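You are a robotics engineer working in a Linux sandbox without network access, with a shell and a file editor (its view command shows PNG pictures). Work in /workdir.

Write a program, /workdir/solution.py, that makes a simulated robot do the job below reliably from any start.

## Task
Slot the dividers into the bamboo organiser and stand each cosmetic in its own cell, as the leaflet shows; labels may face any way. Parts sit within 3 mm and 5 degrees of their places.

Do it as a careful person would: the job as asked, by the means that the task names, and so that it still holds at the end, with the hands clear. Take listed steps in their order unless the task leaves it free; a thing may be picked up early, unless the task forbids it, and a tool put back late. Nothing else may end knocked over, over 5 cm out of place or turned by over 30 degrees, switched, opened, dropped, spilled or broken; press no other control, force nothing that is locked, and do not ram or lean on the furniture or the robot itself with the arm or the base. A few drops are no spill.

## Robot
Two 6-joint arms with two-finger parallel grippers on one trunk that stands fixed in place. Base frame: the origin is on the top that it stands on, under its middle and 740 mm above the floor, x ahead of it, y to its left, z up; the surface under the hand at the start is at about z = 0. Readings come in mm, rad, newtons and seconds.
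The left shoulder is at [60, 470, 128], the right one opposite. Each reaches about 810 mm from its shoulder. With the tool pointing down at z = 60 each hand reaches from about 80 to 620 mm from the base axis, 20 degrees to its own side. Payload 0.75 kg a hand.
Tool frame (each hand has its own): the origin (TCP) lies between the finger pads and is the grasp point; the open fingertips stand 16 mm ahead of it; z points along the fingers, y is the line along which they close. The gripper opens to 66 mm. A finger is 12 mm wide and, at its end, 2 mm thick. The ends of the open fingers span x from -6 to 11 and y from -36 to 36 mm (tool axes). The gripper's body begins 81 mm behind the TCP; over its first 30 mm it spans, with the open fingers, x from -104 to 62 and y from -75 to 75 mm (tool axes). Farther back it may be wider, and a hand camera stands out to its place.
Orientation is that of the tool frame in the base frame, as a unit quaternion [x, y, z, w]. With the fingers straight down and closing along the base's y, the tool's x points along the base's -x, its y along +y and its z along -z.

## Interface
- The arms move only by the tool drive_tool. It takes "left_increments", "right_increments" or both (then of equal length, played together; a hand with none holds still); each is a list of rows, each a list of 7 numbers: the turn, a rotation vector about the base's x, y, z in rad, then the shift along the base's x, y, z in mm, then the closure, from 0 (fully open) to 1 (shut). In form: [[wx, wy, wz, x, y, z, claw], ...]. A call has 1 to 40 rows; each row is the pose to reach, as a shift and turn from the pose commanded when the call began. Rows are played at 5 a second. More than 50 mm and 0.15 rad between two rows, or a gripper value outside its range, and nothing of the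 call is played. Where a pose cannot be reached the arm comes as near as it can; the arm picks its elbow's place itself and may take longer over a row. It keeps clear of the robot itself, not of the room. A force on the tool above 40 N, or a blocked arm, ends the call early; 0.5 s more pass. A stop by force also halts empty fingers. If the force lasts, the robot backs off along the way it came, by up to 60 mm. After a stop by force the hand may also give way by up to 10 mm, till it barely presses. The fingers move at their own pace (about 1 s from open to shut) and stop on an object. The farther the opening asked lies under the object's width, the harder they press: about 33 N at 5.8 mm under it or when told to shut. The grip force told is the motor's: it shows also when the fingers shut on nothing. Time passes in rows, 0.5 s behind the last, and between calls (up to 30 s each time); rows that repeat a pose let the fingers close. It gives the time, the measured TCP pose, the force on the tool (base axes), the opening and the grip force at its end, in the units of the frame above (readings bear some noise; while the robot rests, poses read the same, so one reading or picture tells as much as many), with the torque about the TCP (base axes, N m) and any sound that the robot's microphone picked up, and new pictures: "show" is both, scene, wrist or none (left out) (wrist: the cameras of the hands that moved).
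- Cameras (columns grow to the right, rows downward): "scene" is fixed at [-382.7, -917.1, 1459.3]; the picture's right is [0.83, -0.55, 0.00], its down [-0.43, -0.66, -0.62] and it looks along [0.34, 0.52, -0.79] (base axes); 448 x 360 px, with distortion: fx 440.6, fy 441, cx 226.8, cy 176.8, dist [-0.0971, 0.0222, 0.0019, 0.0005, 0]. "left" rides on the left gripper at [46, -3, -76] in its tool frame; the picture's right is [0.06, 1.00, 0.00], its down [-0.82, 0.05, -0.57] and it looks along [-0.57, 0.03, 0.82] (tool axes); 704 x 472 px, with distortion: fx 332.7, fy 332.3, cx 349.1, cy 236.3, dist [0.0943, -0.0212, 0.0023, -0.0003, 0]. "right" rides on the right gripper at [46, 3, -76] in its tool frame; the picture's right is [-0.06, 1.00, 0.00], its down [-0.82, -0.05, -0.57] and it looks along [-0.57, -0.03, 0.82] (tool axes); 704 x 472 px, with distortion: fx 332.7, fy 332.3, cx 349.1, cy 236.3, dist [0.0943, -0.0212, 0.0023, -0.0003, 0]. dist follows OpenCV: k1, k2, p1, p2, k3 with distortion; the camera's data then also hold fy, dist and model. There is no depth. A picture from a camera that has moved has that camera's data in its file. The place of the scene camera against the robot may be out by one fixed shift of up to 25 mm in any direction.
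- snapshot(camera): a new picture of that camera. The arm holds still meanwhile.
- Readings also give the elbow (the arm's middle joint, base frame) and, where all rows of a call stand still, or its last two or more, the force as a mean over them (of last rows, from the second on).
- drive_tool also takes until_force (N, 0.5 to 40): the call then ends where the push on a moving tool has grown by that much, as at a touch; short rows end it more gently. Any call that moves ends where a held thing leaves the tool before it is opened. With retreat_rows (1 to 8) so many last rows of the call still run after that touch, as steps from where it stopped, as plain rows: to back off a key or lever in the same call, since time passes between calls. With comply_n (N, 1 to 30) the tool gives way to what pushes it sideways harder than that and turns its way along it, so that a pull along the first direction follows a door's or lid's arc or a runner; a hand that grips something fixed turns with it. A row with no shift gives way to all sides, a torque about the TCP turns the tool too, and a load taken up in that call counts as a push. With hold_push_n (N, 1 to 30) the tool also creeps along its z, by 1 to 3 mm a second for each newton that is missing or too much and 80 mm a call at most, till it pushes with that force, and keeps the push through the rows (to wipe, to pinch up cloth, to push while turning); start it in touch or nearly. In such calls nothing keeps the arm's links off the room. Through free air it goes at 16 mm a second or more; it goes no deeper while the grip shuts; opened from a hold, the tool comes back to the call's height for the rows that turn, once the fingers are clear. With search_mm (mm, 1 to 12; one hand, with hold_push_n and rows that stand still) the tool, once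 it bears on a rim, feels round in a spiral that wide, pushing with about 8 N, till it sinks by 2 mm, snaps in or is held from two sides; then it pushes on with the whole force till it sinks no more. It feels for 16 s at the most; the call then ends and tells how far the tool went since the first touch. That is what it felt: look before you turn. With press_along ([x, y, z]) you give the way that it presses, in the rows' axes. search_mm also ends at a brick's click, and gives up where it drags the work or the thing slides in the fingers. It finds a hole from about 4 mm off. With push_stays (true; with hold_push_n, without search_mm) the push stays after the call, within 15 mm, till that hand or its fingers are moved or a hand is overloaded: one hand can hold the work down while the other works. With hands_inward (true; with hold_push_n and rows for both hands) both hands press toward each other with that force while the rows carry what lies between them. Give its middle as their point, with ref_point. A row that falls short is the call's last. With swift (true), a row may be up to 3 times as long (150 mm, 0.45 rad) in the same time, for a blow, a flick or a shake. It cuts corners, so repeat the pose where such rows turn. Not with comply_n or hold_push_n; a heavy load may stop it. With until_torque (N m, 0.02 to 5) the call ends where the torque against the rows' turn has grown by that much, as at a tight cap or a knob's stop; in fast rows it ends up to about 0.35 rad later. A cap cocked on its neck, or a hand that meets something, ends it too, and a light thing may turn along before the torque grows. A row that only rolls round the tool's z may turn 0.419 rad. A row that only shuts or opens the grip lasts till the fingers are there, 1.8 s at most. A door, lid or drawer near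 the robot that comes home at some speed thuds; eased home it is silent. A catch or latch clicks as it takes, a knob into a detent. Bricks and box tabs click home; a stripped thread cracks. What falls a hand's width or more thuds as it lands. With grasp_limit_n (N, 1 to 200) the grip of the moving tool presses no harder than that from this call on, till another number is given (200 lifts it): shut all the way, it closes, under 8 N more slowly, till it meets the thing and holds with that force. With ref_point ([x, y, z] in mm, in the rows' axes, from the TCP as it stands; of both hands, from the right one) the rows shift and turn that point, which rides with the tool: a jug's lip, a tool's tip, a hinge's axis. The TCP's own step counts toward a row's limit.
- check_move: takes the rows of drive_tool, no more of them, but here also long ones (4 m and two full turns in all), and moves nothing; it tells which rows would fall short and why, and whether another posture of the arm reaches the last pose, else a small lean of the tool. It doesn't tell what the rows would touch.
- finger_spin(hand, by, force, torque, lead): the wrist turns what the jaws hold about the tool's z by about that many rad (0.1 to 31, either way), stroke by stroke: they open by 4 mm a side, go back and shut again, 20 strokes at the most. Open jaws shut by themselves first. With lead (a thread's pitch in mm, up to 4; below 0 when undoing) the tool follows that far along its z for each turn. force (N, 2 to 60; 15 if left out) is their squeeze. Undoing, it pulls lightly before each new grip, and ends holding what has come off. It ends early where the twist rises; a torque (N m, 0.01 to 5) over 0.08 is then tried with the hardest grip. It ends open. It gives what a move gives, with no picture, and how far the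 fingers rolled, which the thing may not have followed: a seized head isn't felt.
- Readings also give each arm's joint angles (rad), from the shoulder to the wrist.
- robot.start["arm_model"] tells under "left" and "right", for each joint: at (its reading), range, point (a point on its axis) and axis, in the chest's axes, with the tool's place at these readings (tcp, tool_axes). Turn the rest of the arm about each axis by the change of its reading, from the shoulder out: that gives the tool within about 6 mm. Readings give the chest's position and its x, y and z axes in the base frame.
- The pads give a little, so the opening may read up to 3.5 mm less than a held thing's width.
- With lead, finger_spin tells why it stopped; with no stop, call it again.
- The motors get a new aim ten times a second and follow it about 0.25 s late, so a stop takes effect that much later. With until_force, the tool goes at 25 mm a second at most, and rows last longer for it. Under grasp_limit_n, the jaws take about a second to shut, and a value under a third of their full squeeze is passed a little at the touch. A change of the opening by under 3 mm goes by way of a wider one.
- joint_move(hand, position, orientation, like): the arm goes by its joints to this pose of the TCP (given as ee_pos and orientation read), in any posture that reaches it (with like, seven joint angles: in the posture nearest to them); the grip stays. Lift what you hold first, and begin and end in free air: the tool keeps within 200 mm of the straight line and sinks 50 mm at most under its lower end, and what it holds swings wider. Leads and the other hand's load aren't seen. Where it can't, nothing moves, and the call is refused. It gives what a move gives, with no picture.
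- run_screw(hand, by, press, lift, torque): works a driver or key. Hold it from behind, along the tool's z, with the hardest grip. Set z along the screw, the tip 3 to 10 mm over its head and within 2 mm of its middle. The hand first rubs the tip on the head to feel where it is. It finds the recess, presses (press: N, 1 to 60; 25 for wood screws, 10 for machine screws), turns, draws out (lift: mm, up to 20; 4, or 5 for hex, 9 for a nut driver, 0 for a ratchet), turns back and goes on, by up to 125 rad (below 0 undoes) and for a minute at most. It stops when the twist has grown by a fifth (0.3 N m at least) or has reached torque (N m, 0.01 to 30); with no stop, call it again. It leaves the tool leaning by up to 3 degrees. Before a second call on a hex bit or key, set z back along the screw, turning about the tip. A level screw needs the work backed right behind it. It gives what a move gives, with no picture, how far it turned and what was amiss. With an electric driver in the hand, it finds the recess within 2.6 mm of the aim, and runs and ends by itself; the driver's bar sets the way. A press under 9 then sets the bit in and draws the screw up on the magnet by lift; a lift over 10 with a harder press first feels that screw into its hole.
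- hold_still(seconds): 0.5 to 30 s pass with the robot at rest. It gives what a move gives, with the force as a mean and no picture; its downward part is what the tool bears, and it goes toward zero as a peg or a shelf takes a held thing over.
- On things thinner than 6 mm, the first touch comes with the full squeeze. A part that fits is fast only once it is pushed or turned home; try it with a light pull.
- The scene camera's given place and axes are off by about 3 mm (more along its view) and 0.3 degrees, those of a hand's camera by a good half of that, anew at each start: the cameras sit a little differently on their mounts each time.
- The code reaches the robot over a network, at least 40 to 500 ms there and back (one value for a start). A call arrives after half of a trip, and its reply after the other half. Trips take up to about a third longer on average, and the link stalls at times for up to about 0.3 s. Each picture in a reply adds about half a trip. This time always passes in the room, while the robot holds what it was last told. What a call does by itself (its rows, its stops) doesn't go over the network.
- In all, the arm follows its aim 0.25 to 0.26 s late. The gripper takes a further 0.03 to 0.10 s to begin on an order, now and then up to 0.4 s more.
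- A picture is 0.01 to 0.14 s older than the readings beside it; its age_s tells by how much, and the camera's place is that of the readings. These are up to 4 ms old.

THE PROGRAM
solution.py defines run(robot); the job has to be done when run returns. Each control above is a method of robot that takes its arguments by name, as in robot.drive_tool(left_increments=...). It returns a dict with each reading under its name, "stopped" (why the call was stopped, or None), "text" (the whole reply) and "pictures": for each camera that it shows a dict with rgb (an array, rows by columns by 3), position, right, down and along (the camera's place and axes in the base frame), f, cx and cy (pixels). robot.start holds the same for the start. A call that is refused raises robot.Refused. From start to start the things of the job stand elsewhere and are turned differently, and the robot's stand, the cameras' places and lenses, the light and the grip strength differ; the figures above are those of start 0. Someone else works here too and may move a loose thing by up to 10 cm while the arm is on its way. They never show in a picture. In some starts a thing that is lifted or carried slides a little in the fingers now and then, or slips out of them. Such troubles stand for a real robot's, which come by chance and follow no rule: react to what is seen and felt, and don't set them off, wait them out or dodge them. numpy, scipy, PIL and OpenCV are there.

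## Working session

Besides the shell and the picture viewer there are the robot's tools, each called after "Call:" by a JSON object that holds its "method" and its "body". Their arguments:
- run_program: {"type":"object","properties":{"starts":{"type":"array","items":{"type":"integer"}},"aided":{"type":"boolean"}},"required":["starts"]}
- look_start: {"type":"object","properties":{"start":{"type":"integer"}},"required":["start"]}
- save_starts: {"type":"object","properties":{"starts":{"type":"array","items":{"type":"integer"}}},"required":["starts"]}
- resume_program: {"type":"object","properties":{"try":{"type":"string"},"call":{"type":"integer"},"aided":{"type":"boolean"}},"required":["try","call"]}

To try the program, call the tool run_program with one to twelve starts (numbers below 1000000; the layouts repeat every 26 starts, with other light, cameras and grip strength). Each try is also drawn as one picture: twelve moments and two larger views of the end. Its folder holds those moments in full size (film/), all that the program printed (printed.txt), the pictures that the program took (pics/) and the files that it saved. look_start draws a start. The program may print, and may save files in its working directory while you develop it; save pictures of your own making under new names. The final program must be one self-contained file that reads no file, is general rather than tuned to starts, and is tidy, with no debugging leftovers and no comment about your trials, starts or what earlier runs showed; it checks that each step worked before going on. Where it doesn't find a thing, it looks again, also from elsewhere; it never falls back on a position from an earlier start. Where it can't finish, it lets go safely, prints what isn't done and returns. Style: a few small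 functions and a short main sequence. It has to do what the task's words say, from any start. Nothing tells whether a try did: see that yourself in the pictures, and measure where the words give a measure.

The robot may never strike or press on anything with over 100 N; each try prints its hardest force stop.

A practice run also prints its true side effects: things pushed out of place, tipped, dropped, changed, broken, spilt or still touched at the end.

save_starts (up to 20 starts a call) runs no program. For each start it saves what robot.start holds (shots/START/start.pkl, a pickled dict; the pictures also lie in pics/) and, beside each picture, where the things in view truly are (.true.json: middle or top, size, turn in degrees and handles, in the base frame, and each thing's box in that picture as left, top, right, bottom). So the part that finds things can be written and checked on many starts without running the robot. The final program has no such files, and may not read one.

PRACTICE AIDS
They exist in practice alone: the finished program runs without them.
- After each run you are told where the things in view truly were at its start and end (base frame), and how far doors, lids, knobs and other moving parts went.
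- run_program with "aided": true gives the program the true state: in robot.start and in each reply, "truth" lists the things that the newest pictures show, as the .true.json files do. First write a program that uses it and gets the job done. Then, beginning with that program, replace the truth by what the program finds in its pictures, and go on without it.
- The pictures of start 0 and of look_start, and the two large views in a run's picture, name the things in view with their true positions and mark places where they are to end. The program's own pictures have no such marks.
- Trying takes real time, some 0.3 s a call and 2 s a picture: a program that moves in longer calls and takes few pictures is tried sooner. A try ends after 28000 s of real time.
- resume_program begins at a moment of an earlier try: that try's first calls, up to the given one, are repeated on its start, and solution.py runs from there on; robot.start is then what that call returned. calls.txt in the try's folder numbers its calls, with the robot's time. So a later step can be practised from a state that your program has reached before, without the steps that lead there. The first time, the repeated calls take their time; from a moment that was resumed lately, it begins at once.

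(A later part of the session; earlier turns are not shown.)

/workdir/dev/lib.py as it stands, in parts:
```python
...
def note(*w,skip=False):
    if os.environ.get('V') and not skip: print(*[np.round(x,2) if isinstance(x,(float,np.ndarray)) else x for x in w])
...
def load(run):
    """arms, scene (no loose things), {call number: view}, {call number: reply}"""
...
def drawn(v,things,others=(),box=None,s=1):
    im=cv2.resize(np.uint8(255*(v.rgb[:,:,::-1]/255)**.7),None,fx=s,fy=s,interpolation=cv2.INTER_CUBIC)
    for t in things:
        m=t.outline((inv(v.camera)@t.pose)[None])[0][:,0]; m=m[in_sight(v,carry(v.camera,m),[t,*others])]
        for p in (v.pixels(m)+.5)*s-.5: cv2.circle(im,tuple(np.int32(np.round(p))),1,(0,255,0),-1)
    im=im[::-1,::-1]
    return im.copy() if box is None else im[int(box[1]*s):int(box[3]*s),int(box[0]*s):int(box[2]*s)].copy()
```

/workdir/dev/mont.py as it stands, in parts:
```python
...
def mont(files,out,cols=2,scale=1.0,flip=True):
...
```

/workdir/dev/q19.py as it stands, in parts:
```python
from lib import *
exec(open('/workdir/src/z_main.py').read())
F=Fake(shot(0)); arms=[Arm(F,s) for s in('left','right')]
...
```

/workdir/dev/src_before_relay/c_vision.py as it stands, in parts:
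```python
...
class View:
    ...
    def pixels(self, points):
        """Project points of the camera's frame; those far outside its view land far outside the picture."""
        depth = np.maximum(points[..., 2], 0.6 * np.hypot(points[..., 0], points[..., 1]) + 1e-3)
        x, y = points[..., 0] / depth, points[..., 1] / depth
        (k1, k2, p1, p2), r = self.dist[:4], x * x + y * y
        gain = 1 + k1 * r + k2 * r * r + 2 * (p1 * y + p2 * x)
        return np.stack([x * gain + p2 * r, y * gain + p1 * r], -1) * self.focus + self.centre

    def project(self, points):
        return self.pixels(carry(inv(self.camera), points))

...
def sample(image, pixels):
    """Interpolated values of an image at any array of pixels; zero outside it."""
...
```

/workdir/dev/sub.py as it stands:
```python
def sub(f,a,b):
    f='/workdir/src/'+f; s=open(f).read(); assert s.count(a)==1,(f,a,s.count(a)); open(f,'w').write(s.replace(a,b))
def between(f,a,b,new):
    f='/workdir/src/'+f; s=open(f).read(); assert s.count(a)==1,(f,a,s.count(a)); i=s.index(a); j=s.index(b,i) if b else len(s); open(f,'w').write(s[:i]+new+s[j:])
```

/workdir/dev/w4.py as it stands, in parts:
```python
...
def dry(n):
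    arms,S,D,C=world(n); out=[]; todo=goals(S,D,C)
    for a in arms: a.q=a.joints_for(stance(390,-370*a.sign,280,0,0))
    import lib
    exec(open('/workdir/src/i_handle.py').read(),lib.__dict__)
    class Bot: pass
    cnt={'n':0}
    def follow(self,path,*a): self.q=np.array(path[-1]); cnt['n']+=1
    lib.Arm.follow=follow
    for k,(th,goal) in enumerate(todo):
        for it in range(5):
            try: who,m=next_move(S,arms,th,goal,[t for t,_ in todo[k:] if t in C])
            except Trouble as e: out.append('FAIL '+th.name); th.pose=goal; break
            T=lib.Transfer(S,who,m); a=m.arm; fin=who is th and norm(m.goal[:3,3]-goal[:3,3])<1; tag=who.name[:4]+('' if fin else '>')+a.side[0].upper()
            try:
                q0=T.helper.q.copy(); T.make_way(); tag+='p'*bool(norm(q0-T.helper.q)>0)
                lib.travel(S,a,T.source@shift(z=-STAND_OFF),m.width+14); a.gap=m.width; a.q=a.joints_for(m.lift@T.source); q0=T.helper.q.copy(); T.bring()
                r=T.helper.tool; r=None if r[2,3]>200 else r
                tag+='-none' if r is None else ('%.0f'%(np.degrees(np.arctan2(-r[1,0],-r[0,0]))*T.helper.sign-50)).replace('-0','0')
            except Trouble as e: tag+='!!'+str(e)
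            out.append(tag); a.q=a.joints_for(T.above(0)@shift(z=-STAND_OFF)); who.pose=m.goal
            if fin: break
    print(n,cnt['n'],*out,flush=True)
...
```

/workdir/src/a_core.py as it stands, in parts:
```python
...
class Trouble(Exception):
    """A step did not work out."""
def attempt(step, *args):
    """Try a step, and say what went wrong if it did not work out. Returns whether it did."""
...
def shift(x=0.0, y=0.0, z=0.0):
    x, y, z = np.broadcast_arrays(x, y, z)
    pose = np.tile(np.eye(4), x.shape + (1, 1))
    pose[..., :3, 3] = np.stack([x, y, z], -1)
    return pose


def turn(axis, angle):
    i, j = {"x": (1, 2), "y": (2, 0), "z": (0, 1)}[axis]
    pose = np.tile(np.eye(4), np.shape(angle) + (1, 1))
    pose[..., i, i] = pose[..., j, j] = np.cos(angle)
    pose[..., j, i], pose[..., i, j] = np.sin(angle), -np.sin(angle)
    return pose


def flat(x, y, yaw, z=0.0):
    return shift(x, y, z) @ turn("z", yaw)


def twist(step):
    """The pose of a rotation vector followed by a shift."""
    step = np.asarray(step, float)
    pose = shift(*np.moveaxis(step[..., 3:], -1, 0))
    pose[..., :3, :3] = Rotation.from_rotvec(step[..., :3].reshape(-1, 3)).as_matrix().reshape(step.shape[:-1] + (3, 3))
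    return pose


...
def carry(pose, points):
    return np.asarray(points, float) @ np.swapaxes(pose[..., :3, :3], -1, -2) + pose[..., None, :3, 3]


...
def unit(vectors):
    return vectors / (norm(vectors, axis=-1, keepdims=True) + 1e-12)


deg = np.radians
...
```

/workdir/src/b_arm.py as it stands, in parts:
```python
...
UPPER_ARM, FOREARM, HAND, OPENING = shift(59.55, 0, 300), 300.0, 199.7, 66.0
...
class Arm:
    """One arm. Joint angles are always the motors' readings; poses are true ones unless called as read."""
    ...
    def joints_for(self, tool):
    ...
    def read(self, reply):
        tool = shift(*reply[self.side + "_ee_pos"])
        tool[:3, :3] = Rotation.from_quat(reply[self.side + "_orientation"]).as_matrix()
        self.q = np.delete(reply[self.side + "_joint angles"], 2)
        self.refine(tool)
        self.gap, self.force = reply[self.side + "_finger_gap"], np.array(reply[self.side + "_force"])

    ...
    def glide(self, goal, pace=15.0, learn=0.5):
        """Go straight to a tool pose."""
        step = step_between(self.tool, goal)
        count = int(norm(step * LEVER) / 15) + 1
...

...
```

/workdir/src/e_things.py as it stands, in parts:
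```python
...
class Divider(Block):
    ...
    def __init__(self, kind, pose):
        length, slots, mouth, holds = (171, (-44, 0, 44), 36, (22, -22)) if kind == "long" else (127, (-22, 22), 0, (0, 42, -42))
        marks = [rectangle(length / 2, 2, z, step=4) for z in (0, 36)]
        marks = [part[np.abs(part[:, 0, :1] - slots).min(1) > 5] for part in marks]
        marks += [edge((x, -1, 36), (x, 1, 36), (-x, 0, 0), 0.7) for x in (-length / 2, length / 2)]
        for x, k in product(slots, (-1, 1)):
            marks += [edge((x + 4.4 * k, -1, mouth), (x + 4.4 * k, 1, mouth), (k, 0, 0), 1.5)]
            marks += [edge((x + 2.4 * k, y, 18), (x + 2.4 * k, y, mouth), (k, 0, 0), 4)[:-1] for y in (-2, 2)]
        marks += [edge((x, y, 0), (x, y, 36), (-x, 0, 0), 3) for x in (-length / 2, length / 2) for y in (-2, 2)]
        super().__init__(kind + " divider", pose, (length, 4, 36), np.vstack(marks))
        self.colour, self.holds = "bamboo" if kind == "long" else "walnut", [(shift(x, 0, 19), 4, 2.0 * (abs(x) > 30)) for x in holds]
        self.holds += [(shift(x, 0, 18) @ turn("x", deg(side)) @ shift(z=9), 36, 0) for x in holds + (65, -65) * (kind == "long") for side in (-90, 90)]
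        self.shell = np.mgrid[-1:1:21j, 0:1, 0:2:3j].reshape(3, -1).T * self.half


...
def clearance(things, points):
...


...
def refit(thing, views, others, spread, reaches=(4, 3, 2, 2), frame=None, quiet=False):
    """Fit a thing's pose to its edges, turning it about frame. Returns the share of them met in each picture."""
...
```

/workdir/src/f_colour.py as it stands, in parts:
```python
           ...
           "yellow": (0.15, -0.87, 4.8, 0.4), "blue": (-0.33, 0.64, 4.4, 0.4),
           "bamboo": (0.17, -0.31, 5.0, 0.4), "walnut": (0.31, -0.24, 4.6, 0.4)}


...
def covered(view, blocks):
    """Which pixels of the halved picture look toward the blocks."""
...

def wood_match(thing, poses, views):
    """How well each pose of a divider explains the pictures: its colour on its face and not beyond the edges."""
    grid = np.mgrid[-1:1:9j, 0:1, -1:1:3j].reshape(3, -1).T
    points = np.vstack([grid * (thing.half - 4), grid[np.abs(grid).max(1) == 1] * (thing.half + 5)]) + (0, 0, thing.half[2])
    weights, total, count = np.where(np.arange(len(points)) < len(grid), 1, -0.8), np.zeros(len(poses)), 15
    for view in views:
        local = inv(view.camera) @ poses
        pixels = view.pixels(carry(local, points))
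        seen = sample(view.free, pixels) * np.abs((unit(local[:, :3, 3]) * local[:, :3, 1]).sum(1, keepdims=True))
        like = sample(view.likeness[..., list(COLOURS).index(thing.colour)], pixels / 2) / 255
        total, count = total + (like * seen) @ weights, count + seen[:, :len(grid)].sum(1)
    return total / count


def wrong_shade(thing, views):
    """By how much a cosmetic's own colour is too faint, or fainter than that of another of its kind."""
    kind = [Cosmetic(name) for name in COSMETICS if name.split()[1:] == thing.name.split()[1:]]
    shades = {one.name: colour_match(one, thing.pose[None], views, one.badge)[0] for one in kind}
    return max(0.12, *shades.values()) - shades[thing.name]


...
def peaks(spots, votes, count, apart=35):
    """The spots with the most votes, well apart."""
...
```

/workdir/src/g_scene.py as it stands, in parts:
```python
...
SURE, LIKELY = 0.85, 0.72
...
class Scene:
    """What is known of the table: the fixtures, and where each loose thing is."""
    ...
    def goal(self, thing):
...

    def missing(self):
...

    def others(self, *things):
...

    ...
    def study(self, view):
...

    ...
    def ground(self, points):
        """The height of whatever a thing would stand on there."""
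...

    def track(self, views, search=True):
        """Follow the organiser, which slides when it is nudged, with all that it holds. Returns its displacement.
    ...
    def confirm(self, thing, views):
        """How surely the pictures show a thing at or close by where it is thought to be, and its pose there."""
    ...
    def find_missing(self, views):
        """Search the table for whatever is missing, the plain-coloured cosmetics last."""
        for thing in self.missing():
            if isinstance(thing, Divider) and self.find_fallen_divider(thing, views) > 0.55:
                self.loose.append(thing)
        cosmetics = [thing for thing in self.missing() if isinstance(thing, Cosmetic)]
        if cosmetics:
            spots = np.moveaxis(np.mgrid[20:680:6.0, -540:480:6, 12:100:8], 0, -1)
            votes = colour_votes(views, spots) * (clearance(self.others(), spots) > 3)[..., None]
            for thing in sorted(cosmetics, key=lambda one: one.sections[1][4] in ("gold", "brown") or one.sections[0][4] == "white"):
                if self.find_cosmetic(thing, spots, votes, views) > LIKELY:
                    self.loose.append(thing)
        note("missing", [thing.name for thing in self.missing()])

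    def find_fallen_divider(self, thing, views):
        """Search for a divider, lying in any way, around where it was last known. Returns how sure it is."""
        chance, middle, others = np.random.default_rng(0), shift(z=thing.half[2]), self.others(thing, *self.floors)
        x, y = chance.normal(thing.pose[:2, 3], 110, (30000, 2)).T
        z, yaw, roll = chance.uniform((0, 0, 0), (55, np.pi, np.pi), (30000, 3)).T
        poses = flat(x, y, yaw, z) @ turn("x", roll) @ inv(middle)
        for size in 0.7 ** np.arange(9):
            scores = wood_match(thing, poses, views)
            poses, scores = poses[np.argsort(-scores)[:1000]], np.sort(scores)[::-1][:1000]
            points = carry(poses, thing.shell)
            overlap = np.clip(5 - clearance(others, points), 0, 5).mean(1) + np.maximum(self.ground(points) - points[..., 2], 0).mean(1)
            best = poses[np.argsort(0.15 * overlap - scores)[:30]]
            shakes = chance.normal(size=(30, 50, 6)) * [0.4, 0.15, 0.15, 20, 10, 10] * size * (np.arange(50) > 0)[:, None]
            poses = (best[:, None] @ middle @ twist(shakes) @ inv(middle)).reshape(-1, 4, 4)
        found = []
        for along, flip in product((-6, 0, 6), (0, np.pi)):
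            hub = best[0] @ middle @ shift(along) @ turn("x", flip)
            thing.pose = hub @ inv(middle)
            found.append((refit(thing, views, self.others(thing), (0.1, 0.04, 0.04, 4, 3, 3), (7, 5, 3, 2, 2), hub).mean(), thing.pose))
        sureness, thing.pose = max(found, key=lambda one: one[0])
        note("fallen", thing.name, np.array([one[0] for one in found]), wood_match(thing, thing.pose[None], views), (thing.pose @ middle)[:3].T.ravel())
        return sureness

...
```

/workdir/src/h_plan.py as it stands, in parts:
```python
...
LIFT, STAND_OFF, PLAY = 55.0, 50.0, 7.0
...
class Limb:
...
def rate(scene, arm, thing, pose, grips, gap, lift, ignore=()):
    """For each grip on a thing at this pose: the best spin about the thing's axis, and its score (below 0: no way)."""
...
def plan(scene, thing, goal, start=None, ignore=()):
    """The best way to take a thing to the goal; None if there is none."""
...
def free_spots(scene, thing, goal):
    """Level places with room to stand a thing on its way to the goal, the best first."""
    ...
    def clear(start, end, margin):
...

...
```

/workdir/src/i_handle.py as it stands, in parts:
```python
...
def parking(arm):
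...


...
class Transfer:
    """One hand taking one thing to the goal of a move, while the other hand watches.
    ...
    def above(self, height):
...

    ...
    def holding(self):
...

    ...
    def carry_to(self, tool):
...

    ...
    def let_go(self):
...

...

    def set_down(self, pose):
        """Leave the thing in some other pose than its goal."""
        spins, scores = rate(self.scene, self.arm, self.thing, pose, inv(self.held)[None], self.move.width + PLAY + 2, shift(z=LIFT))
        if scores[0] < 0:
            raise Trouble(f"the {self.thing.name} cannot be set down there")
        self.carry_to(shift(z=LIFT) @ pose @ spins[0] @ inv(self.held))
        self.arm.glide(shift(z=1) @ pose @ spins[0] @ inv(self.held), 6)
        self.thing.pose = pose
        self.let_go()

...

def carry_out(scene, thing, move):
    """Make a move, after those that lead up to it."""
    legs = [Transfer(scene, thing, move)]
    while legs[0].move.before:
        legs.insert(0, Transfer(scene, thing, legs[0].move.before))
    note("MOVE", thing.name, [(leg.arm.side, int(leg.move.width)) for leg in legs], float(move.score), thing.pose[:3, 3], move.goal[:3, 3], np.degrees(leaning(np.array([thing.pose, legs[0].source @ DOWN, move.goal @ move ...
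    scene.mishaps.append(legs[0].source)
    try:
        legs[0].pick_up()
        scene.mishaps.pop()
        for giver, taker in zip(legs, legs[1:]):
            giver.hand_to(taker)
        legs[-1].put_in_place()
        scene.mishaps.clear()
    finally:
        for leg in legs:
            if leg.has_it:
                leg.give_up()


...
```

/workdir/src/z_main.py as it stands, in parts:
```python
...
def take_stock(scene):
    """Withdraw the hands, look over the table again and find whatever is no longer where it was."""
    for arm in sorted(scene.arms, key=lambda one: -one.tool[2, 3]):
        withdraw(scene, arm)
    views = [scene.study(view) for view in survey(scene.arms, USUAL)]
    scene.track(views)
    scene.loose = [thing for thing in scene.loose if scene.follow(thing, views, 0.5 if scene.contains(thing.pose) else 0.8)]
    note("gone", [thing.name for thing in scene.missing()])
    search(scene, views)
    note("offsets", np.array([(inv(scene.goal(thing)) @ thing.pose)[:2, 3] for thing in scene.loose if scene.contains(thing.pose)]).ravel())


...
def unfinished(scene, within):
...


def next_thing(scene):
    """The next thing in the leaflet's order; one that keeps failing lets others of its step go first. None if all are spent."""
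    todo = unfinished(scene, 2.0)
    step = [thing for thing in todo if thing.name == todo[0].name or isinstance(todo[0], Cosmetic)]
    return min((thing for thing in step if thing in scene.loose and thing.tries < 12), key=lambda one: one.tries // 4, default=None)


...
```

View /workdir/v/p.png

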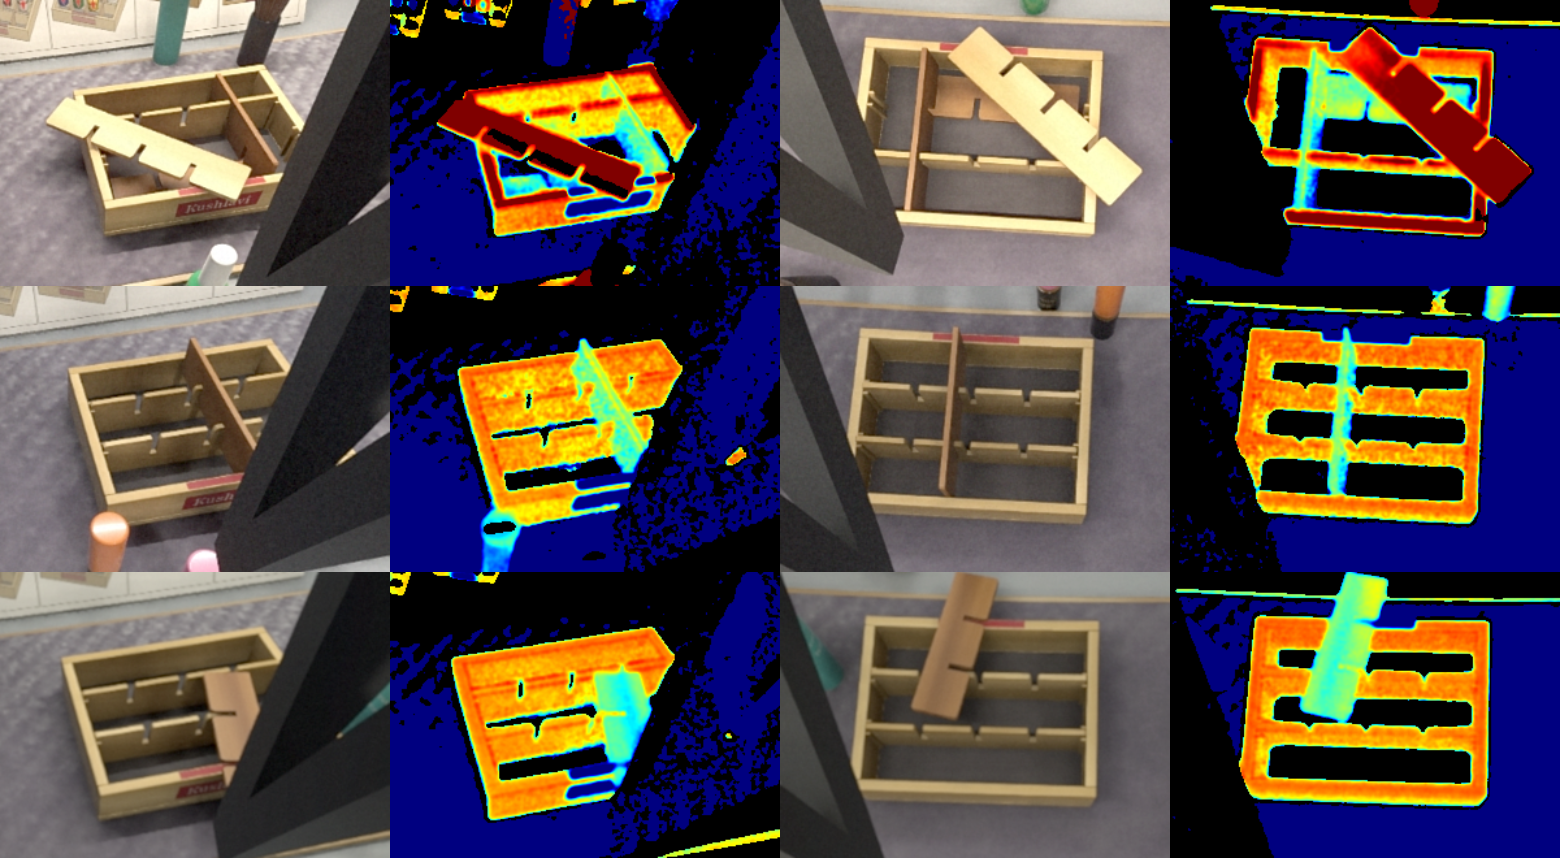

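```bash
cd /workdir; export OMP_NUM_THREADS=1 OPENBLAS_NUM_THREADS=1; python - <<'E'
import sys; sys.path.insert(0,'dev')
from sub import *
sub('f_colour.py',''',
           "bamboo": (0.17, -0.31, 5.0, 0.4), "walnut": (0.31, -0.24, 4.6, 0.4)}''','}')
between('f_colour.py','def wood_match','def wrong_shade','''def wood_seen(view, thing, others):
    """For each pixel of the halved picture: whether it has a divider's colour, and whether it counts."""
    red, blue, _ = np.moveaxis(cv2.pyrDown(view.tints), -1, 0)
    counts = (view.free[::2, ::2] > 0) & ~covered(view, [other for other in others if other.name == thing.name])
    alike = (np.hypot(red, blue) > 0.2) & (np.abs(np.degrees(np.arctan2(-blue, red)) - thing.hue) < 17)
    return np.float32(np.dstack([alike & counts, counts]))


def wood_match(thing, poses, pictures):
    """How well each pose of a divider explains the pictures: its colour on its face and not beyond the edges."""
    grid = np.mgrid[-1:1:9j, 0:1, -1:1:3j].reshape(3, -1).T
    points = np.vstack([grid * (thing.half - 4), grid[np.abs(grid).max(1) == 1] * (thing.half + 5)]) + (0, 0, thing.half[2])
    weights, total, count = np.where(np.arange(len(points)) < len(grid), 1, -0.8), np.zeros(len(poses)), 15
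    for view, wood in pictures:
        local = inv(view.camera) @ poses
        facing = np.abs((unit(local[:, :3, 3]) * local[:, :3, 1]).sum(1))
        alike, counts = np.moveaxis(sample(wood, view.pixels(carry(local, points)) / 2), -1, 0)
        total, count = total + facing * (alike @ weights), count + facing * counts[:, :len(grid)].sum(1)
    return total / count


''')
sub('e_things.py','self.colour, self.holds = "bamboo" if kind == "long" else "walnut", [','self.hue, self.holds = 68 if kind == "long" else 34, [')
sub('g_scene.py','''        x, y = chance.normal(thing.pose''','''        pictures = [(view, wood_seen(view, thing, others)) for view in views]
        x, y = chance.normal(thing.pose''')
sub('g_scene.py','scores = wood_match(thing, poses, views)','scores = wood_match(thing, poses, pictures)')
sub('g_scene.py','wood_match(thing, thing.pose[None], views), (thing','wood_match(thing, thing.pose[None], pictures), (thing')
E
cat > dev/r5.py <<'E'
from lib import *
import lib,time,re
from mont import mont
def say(*w,skip=False):
    if w[0]=='fallen': print('  ',*[np.round(x,2) if isinstance(x,(float,np.ndarray)) else x for x in w[1:]])
lib.note=say
# run, end of survey, seated, missing, last known xy
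CASES=[('021_start100',218,(0,1,2),(3,),(487,312)),('021_start101',146,(0,1),(2,),(371,131)),('021_start101',195,(0,1),(2,),(300,20)),('021_start102',261,(0,2),(1,3),(365,71)),
 ('021_start103',117,(0,),(1,),(277,90)),('021_start104',148,(0,1),(2,),(295,4)),('021_start105',114,(0,),(1,),(316,45)),('016_start15',9999,(),(0,),(250,260))]
ims=[]
for c in map(int,sys.argv[1:]):
    run,end,seat,gone,xy=CASES[c]
    arms,S,V,R=load(run); views=[S.study(V[k]) for k in [k for k in V if k<=end][-16:]]; print(run,end)
    for k in seat: S.things[k].pose=S.goal(S.things[k])
    for k in gone: S.loose.remove(S.things[k]); S.things[k].pose=shift(*xy)
    S.track(views)
    for k in gone:
        t0=time.time(); s=S.find_fallen_divider(S.things[k],views); S.loose.append(S.things[k]); print('   %.2f %.1fs'%(s,time.time()-t0))
    D=[S.things[k] for k in gone]; v=views[6]; cx,cy=np.array([704,472])-v.project((D[0].pose@shift(z=18))[None,:3,3])[0]
    x0,y0=np.clip(cx-130,0,444),np.clip(cy-100,0,272); ims.append(cv2.resize(drawn(v,D,S.others(),(x0,y0,x0+260,y0+200),1.5),(390,300)))
mont(ims,'/workdir/v/p%s.png'%sys.argv[1],4,1,False)
E
python dev/r5.py 0 1 2 3 > v/a.txt & python dev/r5.py 4 5 6 7 > v/b.txt; wait; cat v/a.txt v/b.txt; python -c "
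import cv2,numpy as np
cv2.imwrite('v/p.png',np.vstack([cv2.imread('v/p0.png'),cv2.imread('v/p4.png')]))"
```

```text
021_start100 218
   short divider [0.7  0.68 0.71 0.68 0.73 0.71] [0.71] [  0.02   1.    -0.     0.26  -0.     0.97   0.97  -0.02  -0.26 530.48 309.3    7.5 ]
   0.73 4.8s
021_start101 146
   short divider [0.76 0.84 0.76 0.84 0.75 0.83] [0.84] [  0.51   0.86  -0.     0.    -0.01  -1.    -0.86   0.51  -0.   449.97 205.91  10.32]
   0.84 4.9s
021_start101 195
   short divider [0.68 0.55 0.68 0.76 0.68 0.75] [0.78] [ -0.98   0.19  -0.09   0.09   0.    -1.    -0.19  -0.98  -0.02 246.15   9.16  52.31]
   0.76 4.9s
021_start102 261
   long divider [0.38 0.41 0.38 0.41 0.36 0.39] [0.55] [  0.01   1.    -0.03   0.96  -0.02  -0.26  -0.26  -0.03  -0.96 371.02  12.18  61.12]
   0.41 5.0s
   short divider [0.49 0.47 0.49 0.43 0.44 0.4 ] [0.56] [ -0.01   1.    -0.01   0.8    0.01   0.6    0.6   -0.    -0.8  -71.51 110.87  14.35]
   0.49 4.3s
021_start103 117
   long divider [0.69 0.67 0.69 0.81 0.63 0.62] [0.74] [  0.03   0.98  -0.2    0.01  -0.2   -0.98  -1.     0.02  -0.02 261.92  62.59  35.42]
   0.81 5.2s
021_start104 148
   short divider [0.63 0.69 0.68 0.73 0.69 0.76] [0.56] [  1.    -0.01  -0.     0.01   1.     0.     0.    -0.     1.   296.45   3.73  51.83]
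   0.76 4.8s
021_start105 114
   long divider [0.53 0.48 0.5  0.49 0.45 0.4 ] [0.62] [  0.     1.    -0.02  -0.99   0.01   0.1    0.1    0.02   0.99 317.82  20.26  38.  ]
   0.53 4.9s
016_start15 9999
   long divider [0.71 0.6  0.72 0.83 0.72 0.82] [0.79] [  0.01   1.    -0.     0.01  -0.    -1.    -1.     0.01  -0.01 223.   285.1    9.98]
   0.83 4.9s
```

View /workdir/v/p.png

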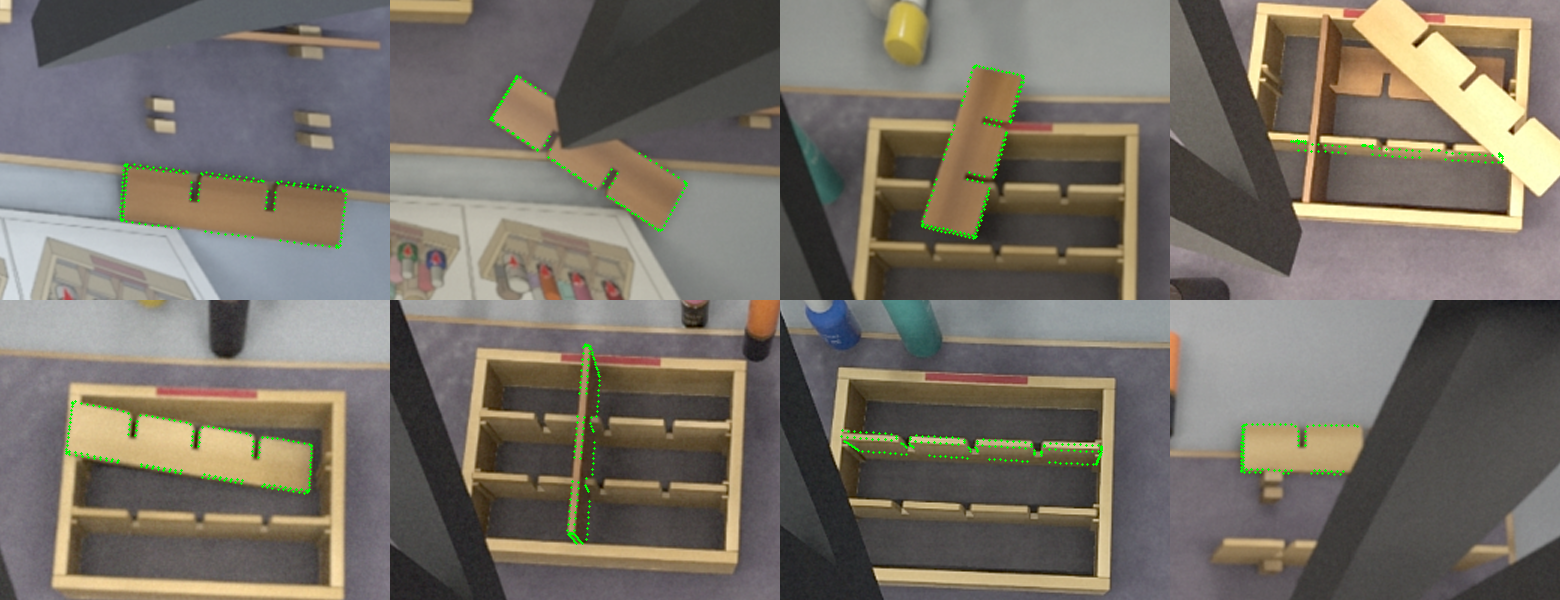

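```bash
cd /workdir; export OMP_NUM_THREADS=1 OPENBLAS_NUM_THREADS=1; python - <<'E'
import sys; sys.path.insert(0,'dev')
from sub import *
between('g_scene.py','    def find_fallen_divider','    def find_dividers','''    def likely_poses(self, thing, views):
        """Poses of a divider, lying in any way around where it was last known, that match its colour. They differ; the best come first."""
        chance, middle, others = np.random.default_rng(0), shift(z=thing.half[2]), self.others(thing, *self.floors)
        pictures, scale = [(view, wood_seen(view, thing, others)) for view in views], np.array([30, 10, 10, 1])
        x, y = chance.normal(thing.pose[:2, 3], 110, (30000, 2)).T
        z, yaw, roll = chance.uniform((0, 0, 0), (65, np.pi, np.pi), (30000, 3)).T
        poses = flat(x, y, yaw, z) @ turn("x", roll) @ inv(middle)
        for size in 0.7 ** np.arange(9):
            scores = wood_match(thing, poses, pictures)
            poses, scores = poses[np.argsort(-scores)[:1500]], np.sort(scores)[::-1][:1500]
            points = carry(poses, thing.shell)
            overlap = np.clip(5 - clearance(others, points), 0, 5).mean(1) + np.maximum(self.ground(points) - points[..., 2], 0).mean(1)
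            best = np.reshape([*peaks((poses @ middle * scale).reshape(-1, 16), scores - 0.15 * overlap, 30, 15)], (-1, 4, 4)) / scale
            shakes = chance.normal(size=(30, 50, 6)) * [0.4, 0.15, 0.15, 20, 10, 10] * size * (np.arange(50) > 0)[:, None]
            poses = (best[:, None] @ twist(shakes) @ inv(middle)).reshape(-1, 4, 4)
        return best @ inv(middle)

    def find_fallen_divider(self, thing, views):
        """Fit a divider to its edges from the likely poses, then shifted and either way up. Returns how sure it is."""
        middle = shift(z=thing.half[2])

        def fit(pose):
            thing.pose = pose
            return refit(thing, views, self.others(thing), (0.1, 0.04, 0.04, 4, 3, 3), (7, 5, 3, 2, 2), pose @ middle).mean(), thing.pose

        _, pose = max(map(fit, [self.goal(thing), *self.likely_poses(thing, views)[:12]]), key=lambda one: one[0])
        variants = pose @ middle @ shift([[-6.0], [0], [6]]) @ turn("x", np.array([0, np.pi])) @ inv(middle)
        sureness, thing.pose = max(map(fit, variants.reshape(-1, 4, 4)), key=lambda one: one[0])
        note("fallen", thing.name, _, sureness, (thing.pose @ middle)[:3].T.ravel())
        return sureness

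''')
E
python dev/r5.py 0 1 2 3 > v/a.txt & python dev/r5.py 4 5 6 7 > v/b.txt; wait; cat v/a.txt v/b.txt
```

```text
021_start100 218
   short divider 0.7 0.71 [  0.01   1.    -0.     0.26  -0.     0.97   0.97  -0.02  -0.26 530.5  309.33   7.48]
   0.71 8.0s
021_start101 146
   short divider 0.75 0.84 [  0.51   0.86  -0.     0.    -0.01  -1.    -0.86   0.51  -0.   449.96 205.9   10.32]
   0.84 8.2s
021_start101 195
   short divider 0.76 0.76 [  0.98  -0.19   0.09  -0.09  -0.     1.    -0.19  -0.98  -0.02 246.15   9.16  52.31]
   0.76 8.4s
021_start102 261
   long divider 0.47 0.55 [  0.01   1.     0.    -1.     0.01   0.1    0.1   -0.     1.   402.63  19.31  30.38]
   0.55 9.2s
   short divider 0.61 0.55 [  0.01   1.     0.     0.63  -0.01   0.78   0.78  -0.    -0.63 -73.51 118.21  11.93]
   0.55 7.7s
021_start103 117
   long divider 0.46 0.5 [  0.02   0.98  -0.2    0.01  -0.2   -0.98  -1.     0.02  -0.01 260.97  24.04  43.1 ]
   0.50 9.4s
021_start104 148
   short divider 0.73 0.76 [ -1.     0.01   0.    -0.01  -1.    -0.     0.    -0.     1.   296.46   3.78  51.83]
   0.76 8.7s
021_start105 114
   long divider 0.8 0.81 [ -0.01   1.     0.    -1.    -0.01  -0.    -0.    -0.     1.   318.39  19.98  34.42]
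   0.81 9.4s
016_start15 9999
   long divider 0.72 0.82 [  0.01   1.    -0.     0.01  -0.    -1.    -1.     0.01  -0.01 223.   285.1    9.98]
   0.82 9.2s
```

```bash
cd /workdir; export OMP_NUM_THREADS=1 OPENBLAS_NUM_THREADS=1; cat > dev/r6.py <<'E'
from lib import *
exec(open('/workdir/dev/r5.py').read().split('ims=[]')[0])
for c in map(int,sys.argv[1:]):
    run,end,seat,gone,xy=CASES[c]
    arms,S,V,R=load(run); views=[S.study(V[k]) for k in [k for k in V if k<=end][-16:]]; print(run,end)
    for k in seat: S.things[k].pose=S.goal(S.things[k])
    for k in gone: S.loose.remove(S.things[k]); S.things[k].pose=shift(*xy)
    S.track(views); t=S.things[gone[0]]; others=S.others(t,*S.floors); pics=[(v,wood_seen(v,t,others)) for v in views]
    P=S.likely_poses(t,views); m=wood_match(t,P,pics)
    for p,s in list(zip(P,m))[:16]: print((p@shift(z=18))[:3,3].round(),p[:3,0],p[:3,1],'%.2f'%s,'%.2f'%np.clip(5-clearance(others,carry(p,t.shell)),0,5).mean())
E
python dev/r6.py 4 > v/a.txt & python dev/r6.py 3 > v/b.txt; wait; cat v/a.txt v/b.txt
```

```text
021_start103 117
[260.  53.  42.] [ 0.07  0.95 -0.3 ] [-0.04  0.3   0.95] 0.70 0.00
[253.  55.  52.] [ 0.03  0.98 -0.2 ] [-0.79  0.15  0.59] 0.69 0.00
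[253.  77.  51.] [-0.09  1.    0.04] [ 0.04 -0.04  1.  ] 0.68 0.00
[254.  37.  54.] [ 0.05  0.97 -0.25] [-0.8   0.19  0.57] 0.68 0.00
[261.  77.  34.] [-0.05  1.   -0.04] [-0.75 -0.01  0.66] 0.73 0.41
[263.  57.  34.] [-0.06  1.   -0.05] [-0.77 -0.01  0.64] 0.70 0.24
[257.  67.  47.] [ 0.12  0.93 -0.36] [-0.13  0.37  0.92] 0.67 0.00
[253.  76.  48.] [-0.02  0.99 -0.13] [-0.84  0.05  0.54] 0.69 0.20
[253.  54.  53.] [-0.06  1.   -0.  ] [0.11 0.01 0.99] 0.66 0.04
[262.  31.  42.] [ 0.03  0.98 -0.2 ] [-0.05  0.2   0.98] 0.66 0.03
[251.  98.  52.] [-0.07  1.    0.01] [ 0.07 -0.    1.  ] 0.63 0.03
[262.  40.  42.] [-0.03  0.99 -0.12] [-0.79  0.05  0.61] 0.65 0.19
[261.  86.  39.] [ 0.12  0.95 -0.3 ] [0.   0.31 0.95] 0.68 0.37
[355.  75.  42.] [-0.02  1.    0.02] [-0.99 -0.02  0.12] 0.66 0.29
[256. 101.  38.] [-0.02  0.99 -0.12] [-0.76  0.06  0.65] 0.67 0.34
[338.  77.  51.] [-0.01  1.    0.  ] [-0.7  -0.01  0.71] 0.64 0.16
021_start102 261
[381.  20.  55.] [-0.01  1.    0.01] [-0.98 -0.01  0.22] 0.59 0.27
[387.  16.  55.] [ 0.17  0.97 -0.15] [ 0.98 -0.18 -0.06] 0.56 0.15
[360.  29.  77.] [0.01 1.   0.  ] [-0.95  0.    0.3 ] 0.54 0.00
[398.  15.  44.] [ 0.06  1.   -0.04] [-0.99  0.06  0.09] 0.59 0.37
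[378.  34.  55.] [ 0.02  1.   -0.01] [ 0.97 -0.02 -0.23] 0.55 0.21
[361.  36.  77.] [ 0.02  1.   -0.02] [ 0.96 -0.02 -0.27] 0.52 0.00
[379.  42.  55.] [ 0.05  1.   -0.03] [-0.95  0.05  0.3 ] 0.55 0.23
[394.  13.  43.] [-0.01  1.    0.  ] [ 0.98  0.01 -0.19] 0.58 0.42
[360.   7.  78.] [ 0.04  1.   -0.05] [ 0.94 -0.06 -0.33] 0.51 0.00
[377.  18.  63.] [-0.05  0.99  0.14] [ 0.99  0.06 -0.09] 0.53 0.18
[365.  27.  75.] [ 0.36  0.9  -0.27] [ 0.93 -0.37  0.  ] 0.51 0.07
[367.  10.  69.] [-0.01  1.   -0.08] [-0.84  0.03  0.54] 0.49 0.01
[364.  49.  74.] [0.01 1.   0.04] [-0.96 -0.    0.29] 0.50 0.06
[376.  -1.  61.] [ 0.07  1.   -0.07] [-0.97  0.08  0.22] 0.53 0.28
[353.  55.  86.] [0.03 1.   0.  ] [-0.96  0.03  0.27] 0.48 0.00
[349.  15.  86.] [ 0.24  0.96 -0.16] [-0.94  0.27  0.22] 0.48 0.04
```

```bash
cd /workdir; export OMP_NUM_THREADS=1 OPENBLAS_NUM_THREADS=1; python - <<'E'
import sys; sys.path.insert(0,'dev')
from sub import *
sub('g_scene.py','(0.1, 0.04, 0.04, 4, 3, 3), (7, 5, 3, 2, 2), pose @ middle)','(0.15, 0.08, 0.08, 8, 5, 5), (12, 9, 7, 5, 3, 2), pose @ middle)')
sub('g_scene.py','*self.likely_poses(thing, views)[:12]]','*self.likely_poses(thing, views)]')
sub('g_scene.py','self.find_fallen_divider(thing, views) > 0.55','self.find_fallen_divider(thing, views) > 0.63')
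E
python dev/r5.py 0 1 2 3 > v/a.txt & python dev/r5.py 4 5 6 7 > v/b.txt; wait; cat v/a.txt v/b.txt
```

```text
021_start100 218
   short divider 0.69 0.69 [  0.01   1.    -0.     0.26  -0.     0.97   0.97  -0.01  -0.26 530.54 309.33   7.46]
   0.69 13.1s
021_start101 146
   short divider 0.76 0.84 [  0.51   0.86  -0.     0.    -0.01  -1.    -0.86   0.51  -0.   449.97 205.91  10.3 ]
   0.84 14.2s
021_start101 195
   short divider 0.76 0.76 [  0.98  -0.19   0.09  -0.09  -0.     1.    -0.19  -0.98  -0.02 246.15   9.16  52.32]
   0.76 15.3s
021_start102 261
   long divider 0.52 0.56 [  0.01   1.    -0.     0.8   -0.01  -0.6   -0.6    0.01  -0.8  397.25  19.92  32.14]
   0.56 17.2s
   short divider 0.64 0.58 [  0.01   1.     0.     0.63  -0.     0.78   0.78  -0.    -0.63 -73.36 107.77  12.21]
   0.58 12.6s
021_start103 117
   long divider 0.69 0.82 [  0.03   0.98  -0.2    0.01  -0.2   -0.98  -1.     0.02  -0.01 261.95  62.58  35.41]
   0.82 16.5s
021_start104 148
   short divider 0.72 0.76 [ -1.     0.01   0.    -0.01  -1.    -0.     0.    -0.     1.   296.46   3.77  51.83]
   0.76 15.7s
021_start105 114
   long divider 0.8 0.8 [ -0.01   1.     0.    -1.    -0.01  -0.    -0.    -0.     1.   318.39  19.64  34.41]
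   0.80 17.1s
016_start15 9999
   long divider 0.8 0.82 [  0.01   1.    -0.     0.01  -0.    -1.    -1.     0.01  -0.01 223.   285.1    9.98]
   0.82 16.4s
```

```bash
cd /workdir; export OMP_NUM_THREADS=1 OPENBLAS_NUM_THREADS=1; python - <<'E'
import sys; sys.path.insert(0,'dev')
from sub import *
sub('e_things.py','68 if kind == "long" else 34','72 if kind == "long" else 32')
sub('e_things.py','''        self.shell = np.mgrid[-1:1:21j''','''        self.slots = np.array([(x, 0, abs(mouth - z)) for x in slots for z in (3, 8, 13)])
        self.shell = np.mgrid[-1:1:21j''')
sub('f_colour.py','- thing.hue) < 17','- thing.hue) < 19')
sub('f_colour.py','its colour on its face and not beyond the edges.','its colour on its face, and not in the slots or beyond the edges.')
sub('f_colour.py','''    points = np.vstack([grid * (thing.half - 4), grid[np.abs(grid).max(1) == 1] * (thing.half + 5)]) + (0, 0, thing.half[2])
''','''    points = np.vstack([grid * (thing.half - 4), grid[np.abs(grid).max(1) == 1] * (thing.half + 5)]) + (0, 0, thing.half[2])
    points = np.vstack([points, thing.slots])
''')
sub('g_scene.py','def likely_poses(self, thing, views):','def likely_poses(self, thing, pictures):')
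sub('g_scene.py',''' They differ; the best come first.''','')
sub('g_scene.py','''        pictures, scale = [(view, wood_seen(view, thing, others)) for view in views], np.array([30, 10, 10, 1])
        x, y = chance.normal(thing.pose[:2, 3], 110, (30000, 2)).T
''','''        x, y = chance.normal(thing.pose[:2, 3], 110, (30000, 2)).T
''')
sub('g_scene.py','''        poses = flat(x, y, yaw, z) @ turn("x", roll) @ inv(middle)
''','''        poses, scale = flat(np.maximum(x, 60), y, yaw, z) @ turn("x", roll) @ inv(middle), np.array([30, 10, 10, 1])
''')
between('g_scene.py','''        middle = shift(z=thing.half[2])

        def fit''','    def find_dividers','''        middle, others = shift(z=thing.half[2]), self.others(thing)
        pictures = [(view, wood_seen(view, thing, others)) for view in views]

        def fit(pose):
            thing.pose = pose
            share = refit(thing, views, others, (0.15, 0.08, 0.08, 8, 5, 5), (12, 9, 7, 5, 3, 2), pose @ middle).mean()
            return share + 0.5 * wood_match(thing, thing.pose[None], pictures)[0], thing.pose

        _, pose = max(map(fit, [self.goal(thing), *self.likely_poses(thing, pictures)]), key=lambda one: one[0])
        variants = pose @ middle @ shift([[-6.0], [0], [6]]) @ turn("x", np.array([0, np.pi])) @ inv(middle)
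        sureness, thing.pose = max(map(fit, variants.reshape(-1, 4, 4)), key=lambda one: one[0])
        note("fallen", thing.name, sureness, (thing.pose @ middle)[:3].T.ravel(), fit(thing.pose @ middle @ turn("x", np.pi) @ inv(middle))[0])
        return sureness

''')
E
python dev/r5.py 0 1 2 3 > v/a.txt & python dev/r5.py 4 5 6 7 > v/b.txt; wait; cat v/a.txt v/b.txt
```

```text
021_start100 218
   short divider 1.0 [  0.01   1.    -0.     0.26  -0.     0.97   0.97  -0.01  -0.26 530.55 309.33   7.45] 0.93
   1.00 14.3s
021_start101 146
   short divider 1.22 [  0.51   0.86  -0.     0.    -0.01  -1.    -0.86   0.51  -0.   449.96 205.9   10.32] 1.1
   1.22 14.5s
021_start101 195
   short divider 1.11 [ -0.98   0.19  -0.09   0.09   0.    -1.    -0.19  -0.98  -0.02 246.15   9.16  52.32] 0.99
   1.11 16.1s
021_start102 261
   long divider 0.63 [  0.02   1.    -0.01   0.96  -0.03  -0.28  -0.28  -0.    -0.96 366.65  23.73  71.67] 0.66
   0.63 17.4s
   short divider 0.66 [ -1.     0.01  -0.    -0.01  -0.9    0.44   0.     0.44   0.9  349.82 -79.95  30.84] 0.54
   0.66 16.4s
021_start103 117
   long divider 1.1 [  0.03   0.98  -0.2    0.01  -0.2   -0.98  -1.     0.02  -0.01 261.95  62.58  35.41] 0.96
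   1.10 18.5s
021_start104 148
   short divider 1.03 [ -1.     0.01   0.    -0.01  -1.    -0.     0.    -0.     1.   296.46   3.77  51.83] 0.92
   1.03 16.4s
021_start105 114
   long divider 1.06 [ -0.01   1.     0.    -1.    -0.01  -0.    -0.    -0.     1.   318.39  19.64  34.41] 0.95
   1.06 18.9s
016_start15 9999
   long divider 1.16 [  0.01   1.    -0.     0.01  -0.    -1.    -1.     0.01  -0.01 223.   285.1    9.98] 1.02
   1.16 17.3s
```

```bash
cd /workdir; export OMP_NUM_THREADS=1 OPENBLAS_NUM_THREADS=1; python - <<'E'
import sys; sys.path.insert(0,'dev')
from sub import *
sub('g_scene.py',', fit(thing.pose @ middle @ turn("x", np.pi) @ inv(middle))[0])',')')
sub('g_scene.py','self.find_fallen_divider(thing, views) > 0.63','self.find_fallen_divider(thing, views) > SURE')
between('z_main.py','''    """The next thing in the leaflet's order''','    return min(','''    """The next thing in the leaflet's order; a cosmetic that keeps failing lets others go first. None if there is no going on."""
    todo = unfinished(scene, 2.0)
    step = todo[:1] if any(isinstance(thing, Divider) for thing in todo) else todo
''')
sub('z_main.py','''    note("gone",''','''    scene.fixtures = [thing for thing in scene.fixtures if thing not in scene.things or scene.confirm(thing, views)[0] > 0.5]
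    note("gone",''')
between('i_handle.py','    def set_down(self, pose):','def carry_out','''    def set_down(self):
        """Leave the thing on a free spot, turned as for its goal or as it was found."""
        scene, arm, thing, grip, lift = self.scene, self.arm, self.thing, inv(self.held), shift(z=LIFT)
        for spot, pose in product(free_spots(scene, thing, self.origin), (self.goal, self.origin)):
            points = carry(pose, thing.shell)
            pose = spot @ shift(*-points.mean(0)[:2], 2 - points[:, 2].min()) @ pose
            (spin,), (score,) = rate(scene, arm, thing, shift(z=6) @ pose, grip[None], self.move.width + PLAY + 2, lift)
            if score > 0 and self.holding() and attempt(self.carry_to, lift @ pose @ spin @ grip):
                arm.glide(pose @ spin @ grip, 6)
                thing.pose = pose
                return self.let_go()

    def give_up(self):
        """After trouble, set the thing down safely; if it has fallen it counts as missing."""
        if self.holding():
            self.scene.mishaps.append(self.above(0))
            attempt(self.set_down)
        if self.has_it:
            self.thing.pose = self.arm.tool @ self.held
            self.scene.loose.remove(self.thing)


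''')
E
grep -nE "MOVE|TROUBLE|route|gripped|PLACED" runs/021_start101/notes.txt | cut -c1-200 | sed -n 17,60p
```

```text
110:[102] gripped short divider 3.10 4 [ 0.35  0.31 -0.13 -0.7  -0.06 -0.45] [ 1.2 -1.3  0.9]
111:[103] route 22 0 [363.34 270.01 240.  ] [322.67  27.3  240.  ]
113:[106] TROUBLE dropped
114:[108] route 22 0 [371.49 131.61 307.52] [390. 370. 280.]
139:[146] MOVE short divider [('left', 36), ('right', 4)] 27.65 [465.49 196.79  10.39] [295.03 -16.06  16.  ] [90.21  0.34  0.  ]
140:[146] route 22 0 [389.68 370.42 281.74] [427.13 167.48 240.  ]
142:[153] gripped short divider 34.90 36 [-0.28 -0.19  0.21  1.13 -0.2  -3.93] [-3.6  4.   0. ]
143:[154] route 22 0 [429.   166.81 240.  ] [297.58 -24.   240.  ]
144:[155] TROUBLE the short divider cannot be set down there
145:[155] TROUBLE the short divider cannot be set down there
146:[155] TROUBLE the short divider cannot be set down there
147:[155] TROUBLE the short divider cannot be set down there
148:[155] TROUBLE the short divider cannot be set down there
149:[155] TROUBLE the short divider cannot be set down there
150:[155] TROUBLE the short divider cannot be set down there
151:[155] TROUBLE the short divider cannot be set down there
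152:[155] TROUBLE the short divider cannot be set down there
153:[155] TROUBLE the right arm has no free way
154:[157] route 22 0 [314.66   7.08 253.67] [390. 370. 280.]
179:[195] MOVE short divider [('right', 36), ('left', 4)] 26.91 [249.55  26.83  52.62] [294.98 -15.98  16.  ] [90.98  5.05  0.  ]
180:[195] route 22 0 [ 390.17 -370.18  276.77] [201.94  16.5  240.  ]
182:[201] gripped short divider 34.90 36 [-0.3   0.06 -0.03  0.49 -0.33 -7.53] [ 0.1  2.3 -0.5]
183:[202] route 22 0 [206.85  15.93 240.  ] [299.07   4.7  240.  ]
184:[204] route 22 0 [388.44 370.01 281.73] [212.98  54.24 252.98]
187:[216] gripped short divider 3.10 4 [ 0.27 -0.18 -0.21 -0.36 -0.37 -1.16] [ 1.8 -1.7  0.1]
188:[218] route 22 0 [298.42 -31.23 256.79] [ 390. -370.  280.]
189:[220] route 22 0 [215.25  17.65 240.  ] [292.91   8.43 240.  ]
190:[221] route 22 0 [ 389.63 -370.81  279.86] [ 133.71 -163.5   240.  ]
191:[221] route 22 0 [ 389.63 -370.81  279.86] [ 133.71 -163.5   240.  ]
213:[248] PLACED short divider True [-0.01  0.66 -0.   -0.01  0.69 -0.64]
```

```bash
cd /workdir; export OMP_NUM_THREADS=1 OPENBLAS_NUM_THREADS=1; cat > dev/r7.py <<'E'
from lib import *
import lib,time
arms,S,V,R=load('021_start101'); S.find_missing(S.first)
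def follow(self,path,*a): self.q=np.array(path[-1]); self.gap=self.gap if self.closure==1 else (1-self.closure)*OPENING
def set_gap(self,gap): self.closure=np.clip(1-gap/OPENING,0,1); self.gap=gap or W[self.side]
Arm.follow=follow; Arm.set_gap=set_gap; Arm.settle=lambda *a:None; Transfer.verify=lambda s:None; Transfer.inspect=lambda s,v=None:None; Scene.look=lambda s,a:None
W={}; _grip=Transfer.grip
def grip(s): W[s.arm.side]=s.move.width-1; _grip(s)
Transfer.grip=grip
def put(s):
    s.carry_to(s.above(LIFT))
    if MODE==2: raise Trouble('test2')
    s.arm.glide(s.above(0)); s.let_go()
Transfer.put_in_place=put
_hand=Transfer.hand_to
def hand(s,t):
    if MODE==1: s.carry_to(s.above(0)); raise Trouble('test1')
    _hand(s,t)
Transfer.hand_to=hand
rng=np.random.default_rng(int(sys.argv[1]))
for k in 0,1: S.things[k].pose=S.goal(S.things[k])
for it in range(int(sys.argv[2])):
    t=S.things[2]
    while True:
        x,y=rng.uniform((150,60),(520,380)); p=flat(x,y,rng.uniform(0,6.28),S.ground(np.array([[x,y,0]]))[0]+2)@turn('x',deg(rng.choice([-90,90])))@shift(z=-18)
        if clearance(S.others(t,*S.floors),carry(p,t.shell)).min()>3: break
    t.pose=p; S.mishaps.clear(); m=plan(S,t,S.goal(t)); out=[]
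    if m:
      for MODE in 0,1,2:
        for a in arms: a.q=a.joints_for(parking(a)); a.closure=0; a.gap=66
        t.pose=p
        if t not in S.loose: S.loose.append(t)
        try: carry_out(S,t,m); out.append('ok')
        except Trouble as e: out.append('%s/%s'%(e,'down' if t in S.loose else 'LOST'))
    print(it,int(x),int(y),m and '%.0f'%m.score,m and bool(m.before and m.before.before),out,flush=True)
E
timeout 560 python dev/r7.py 1 14 > v/a.txt 2>&1 & timeout 560 python dev/r7.py 2 14 > v/b.txt 2>&1; wait; cat v/a.txt v/b.txt
```

```text
0 209 370 28 False ['the right arm has no free way/down', 'test1/down', 'the right arm has no free way/down']
1 466 335 28 False ['ok', 'test1/down', 'test2/down']
2 490 324 27 False ['ok', 'test1/down', 'test2/down']
3 216 186 28 False ['ok', 'test1/down', 'test2/down']
4 489 280 16 True ['the right arm has no free way/down', 'test1/down', 'the right arm has no free way/down']
5 227 349 26 False ['the right arm has no free way/down', 'test1/down', 'the right arm has no free way/down']
6 177 368 27 False ['ok', 'test1/down', 'test2/down']
7 167 115 None None []
8 157 86 None None []
9 157 324 None None []
10 161 318 None None []
11 174 113 28 False ['ok', 'test1/down', 'test2/down']
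12 363 369 27 False ['ok', 'test1/down', 'test2/down']
13 379 140 27 False ['ok', 'test1/down', 'test2/down']
0 189 93 24 False ['ok', 'test1/down', 'test2/down']
1 456 219 26 False ['the right arm has no free way/down', 'test1/down', 'the right arm has no free way/down']
2 164 284 25 False ['ok', 'test1/down', 'test2/down']
3 154 154 28 False ['ok', 'test1/down', 'test2/down']
4 314 161 27 False ['the right arm has no free way/down', 'test1/down', 'the right arm has no free way/down']
5 376 151 28 False ['ok', 'test1/down', 'test2/down']
6 435 80 27 False ['ok', 'test1/down', 'test2/down']
7 166 342 None None []
8 488 295 16 True ['the right arm has no free way/down', 'test1/down', 'the right arm has no free way/down']
9 165 283 None None []
10 371 376 28 False ['ok', 'test1/down', 'test2/down']
11 454 206 21 False ['ok', 'test1/down', 'test2/down']
12 216 156 28 False ['ok', 'test1/down', 'test2/down']
13 429 176 28 False ['ok', 'test1/down', 'test2/down']
```

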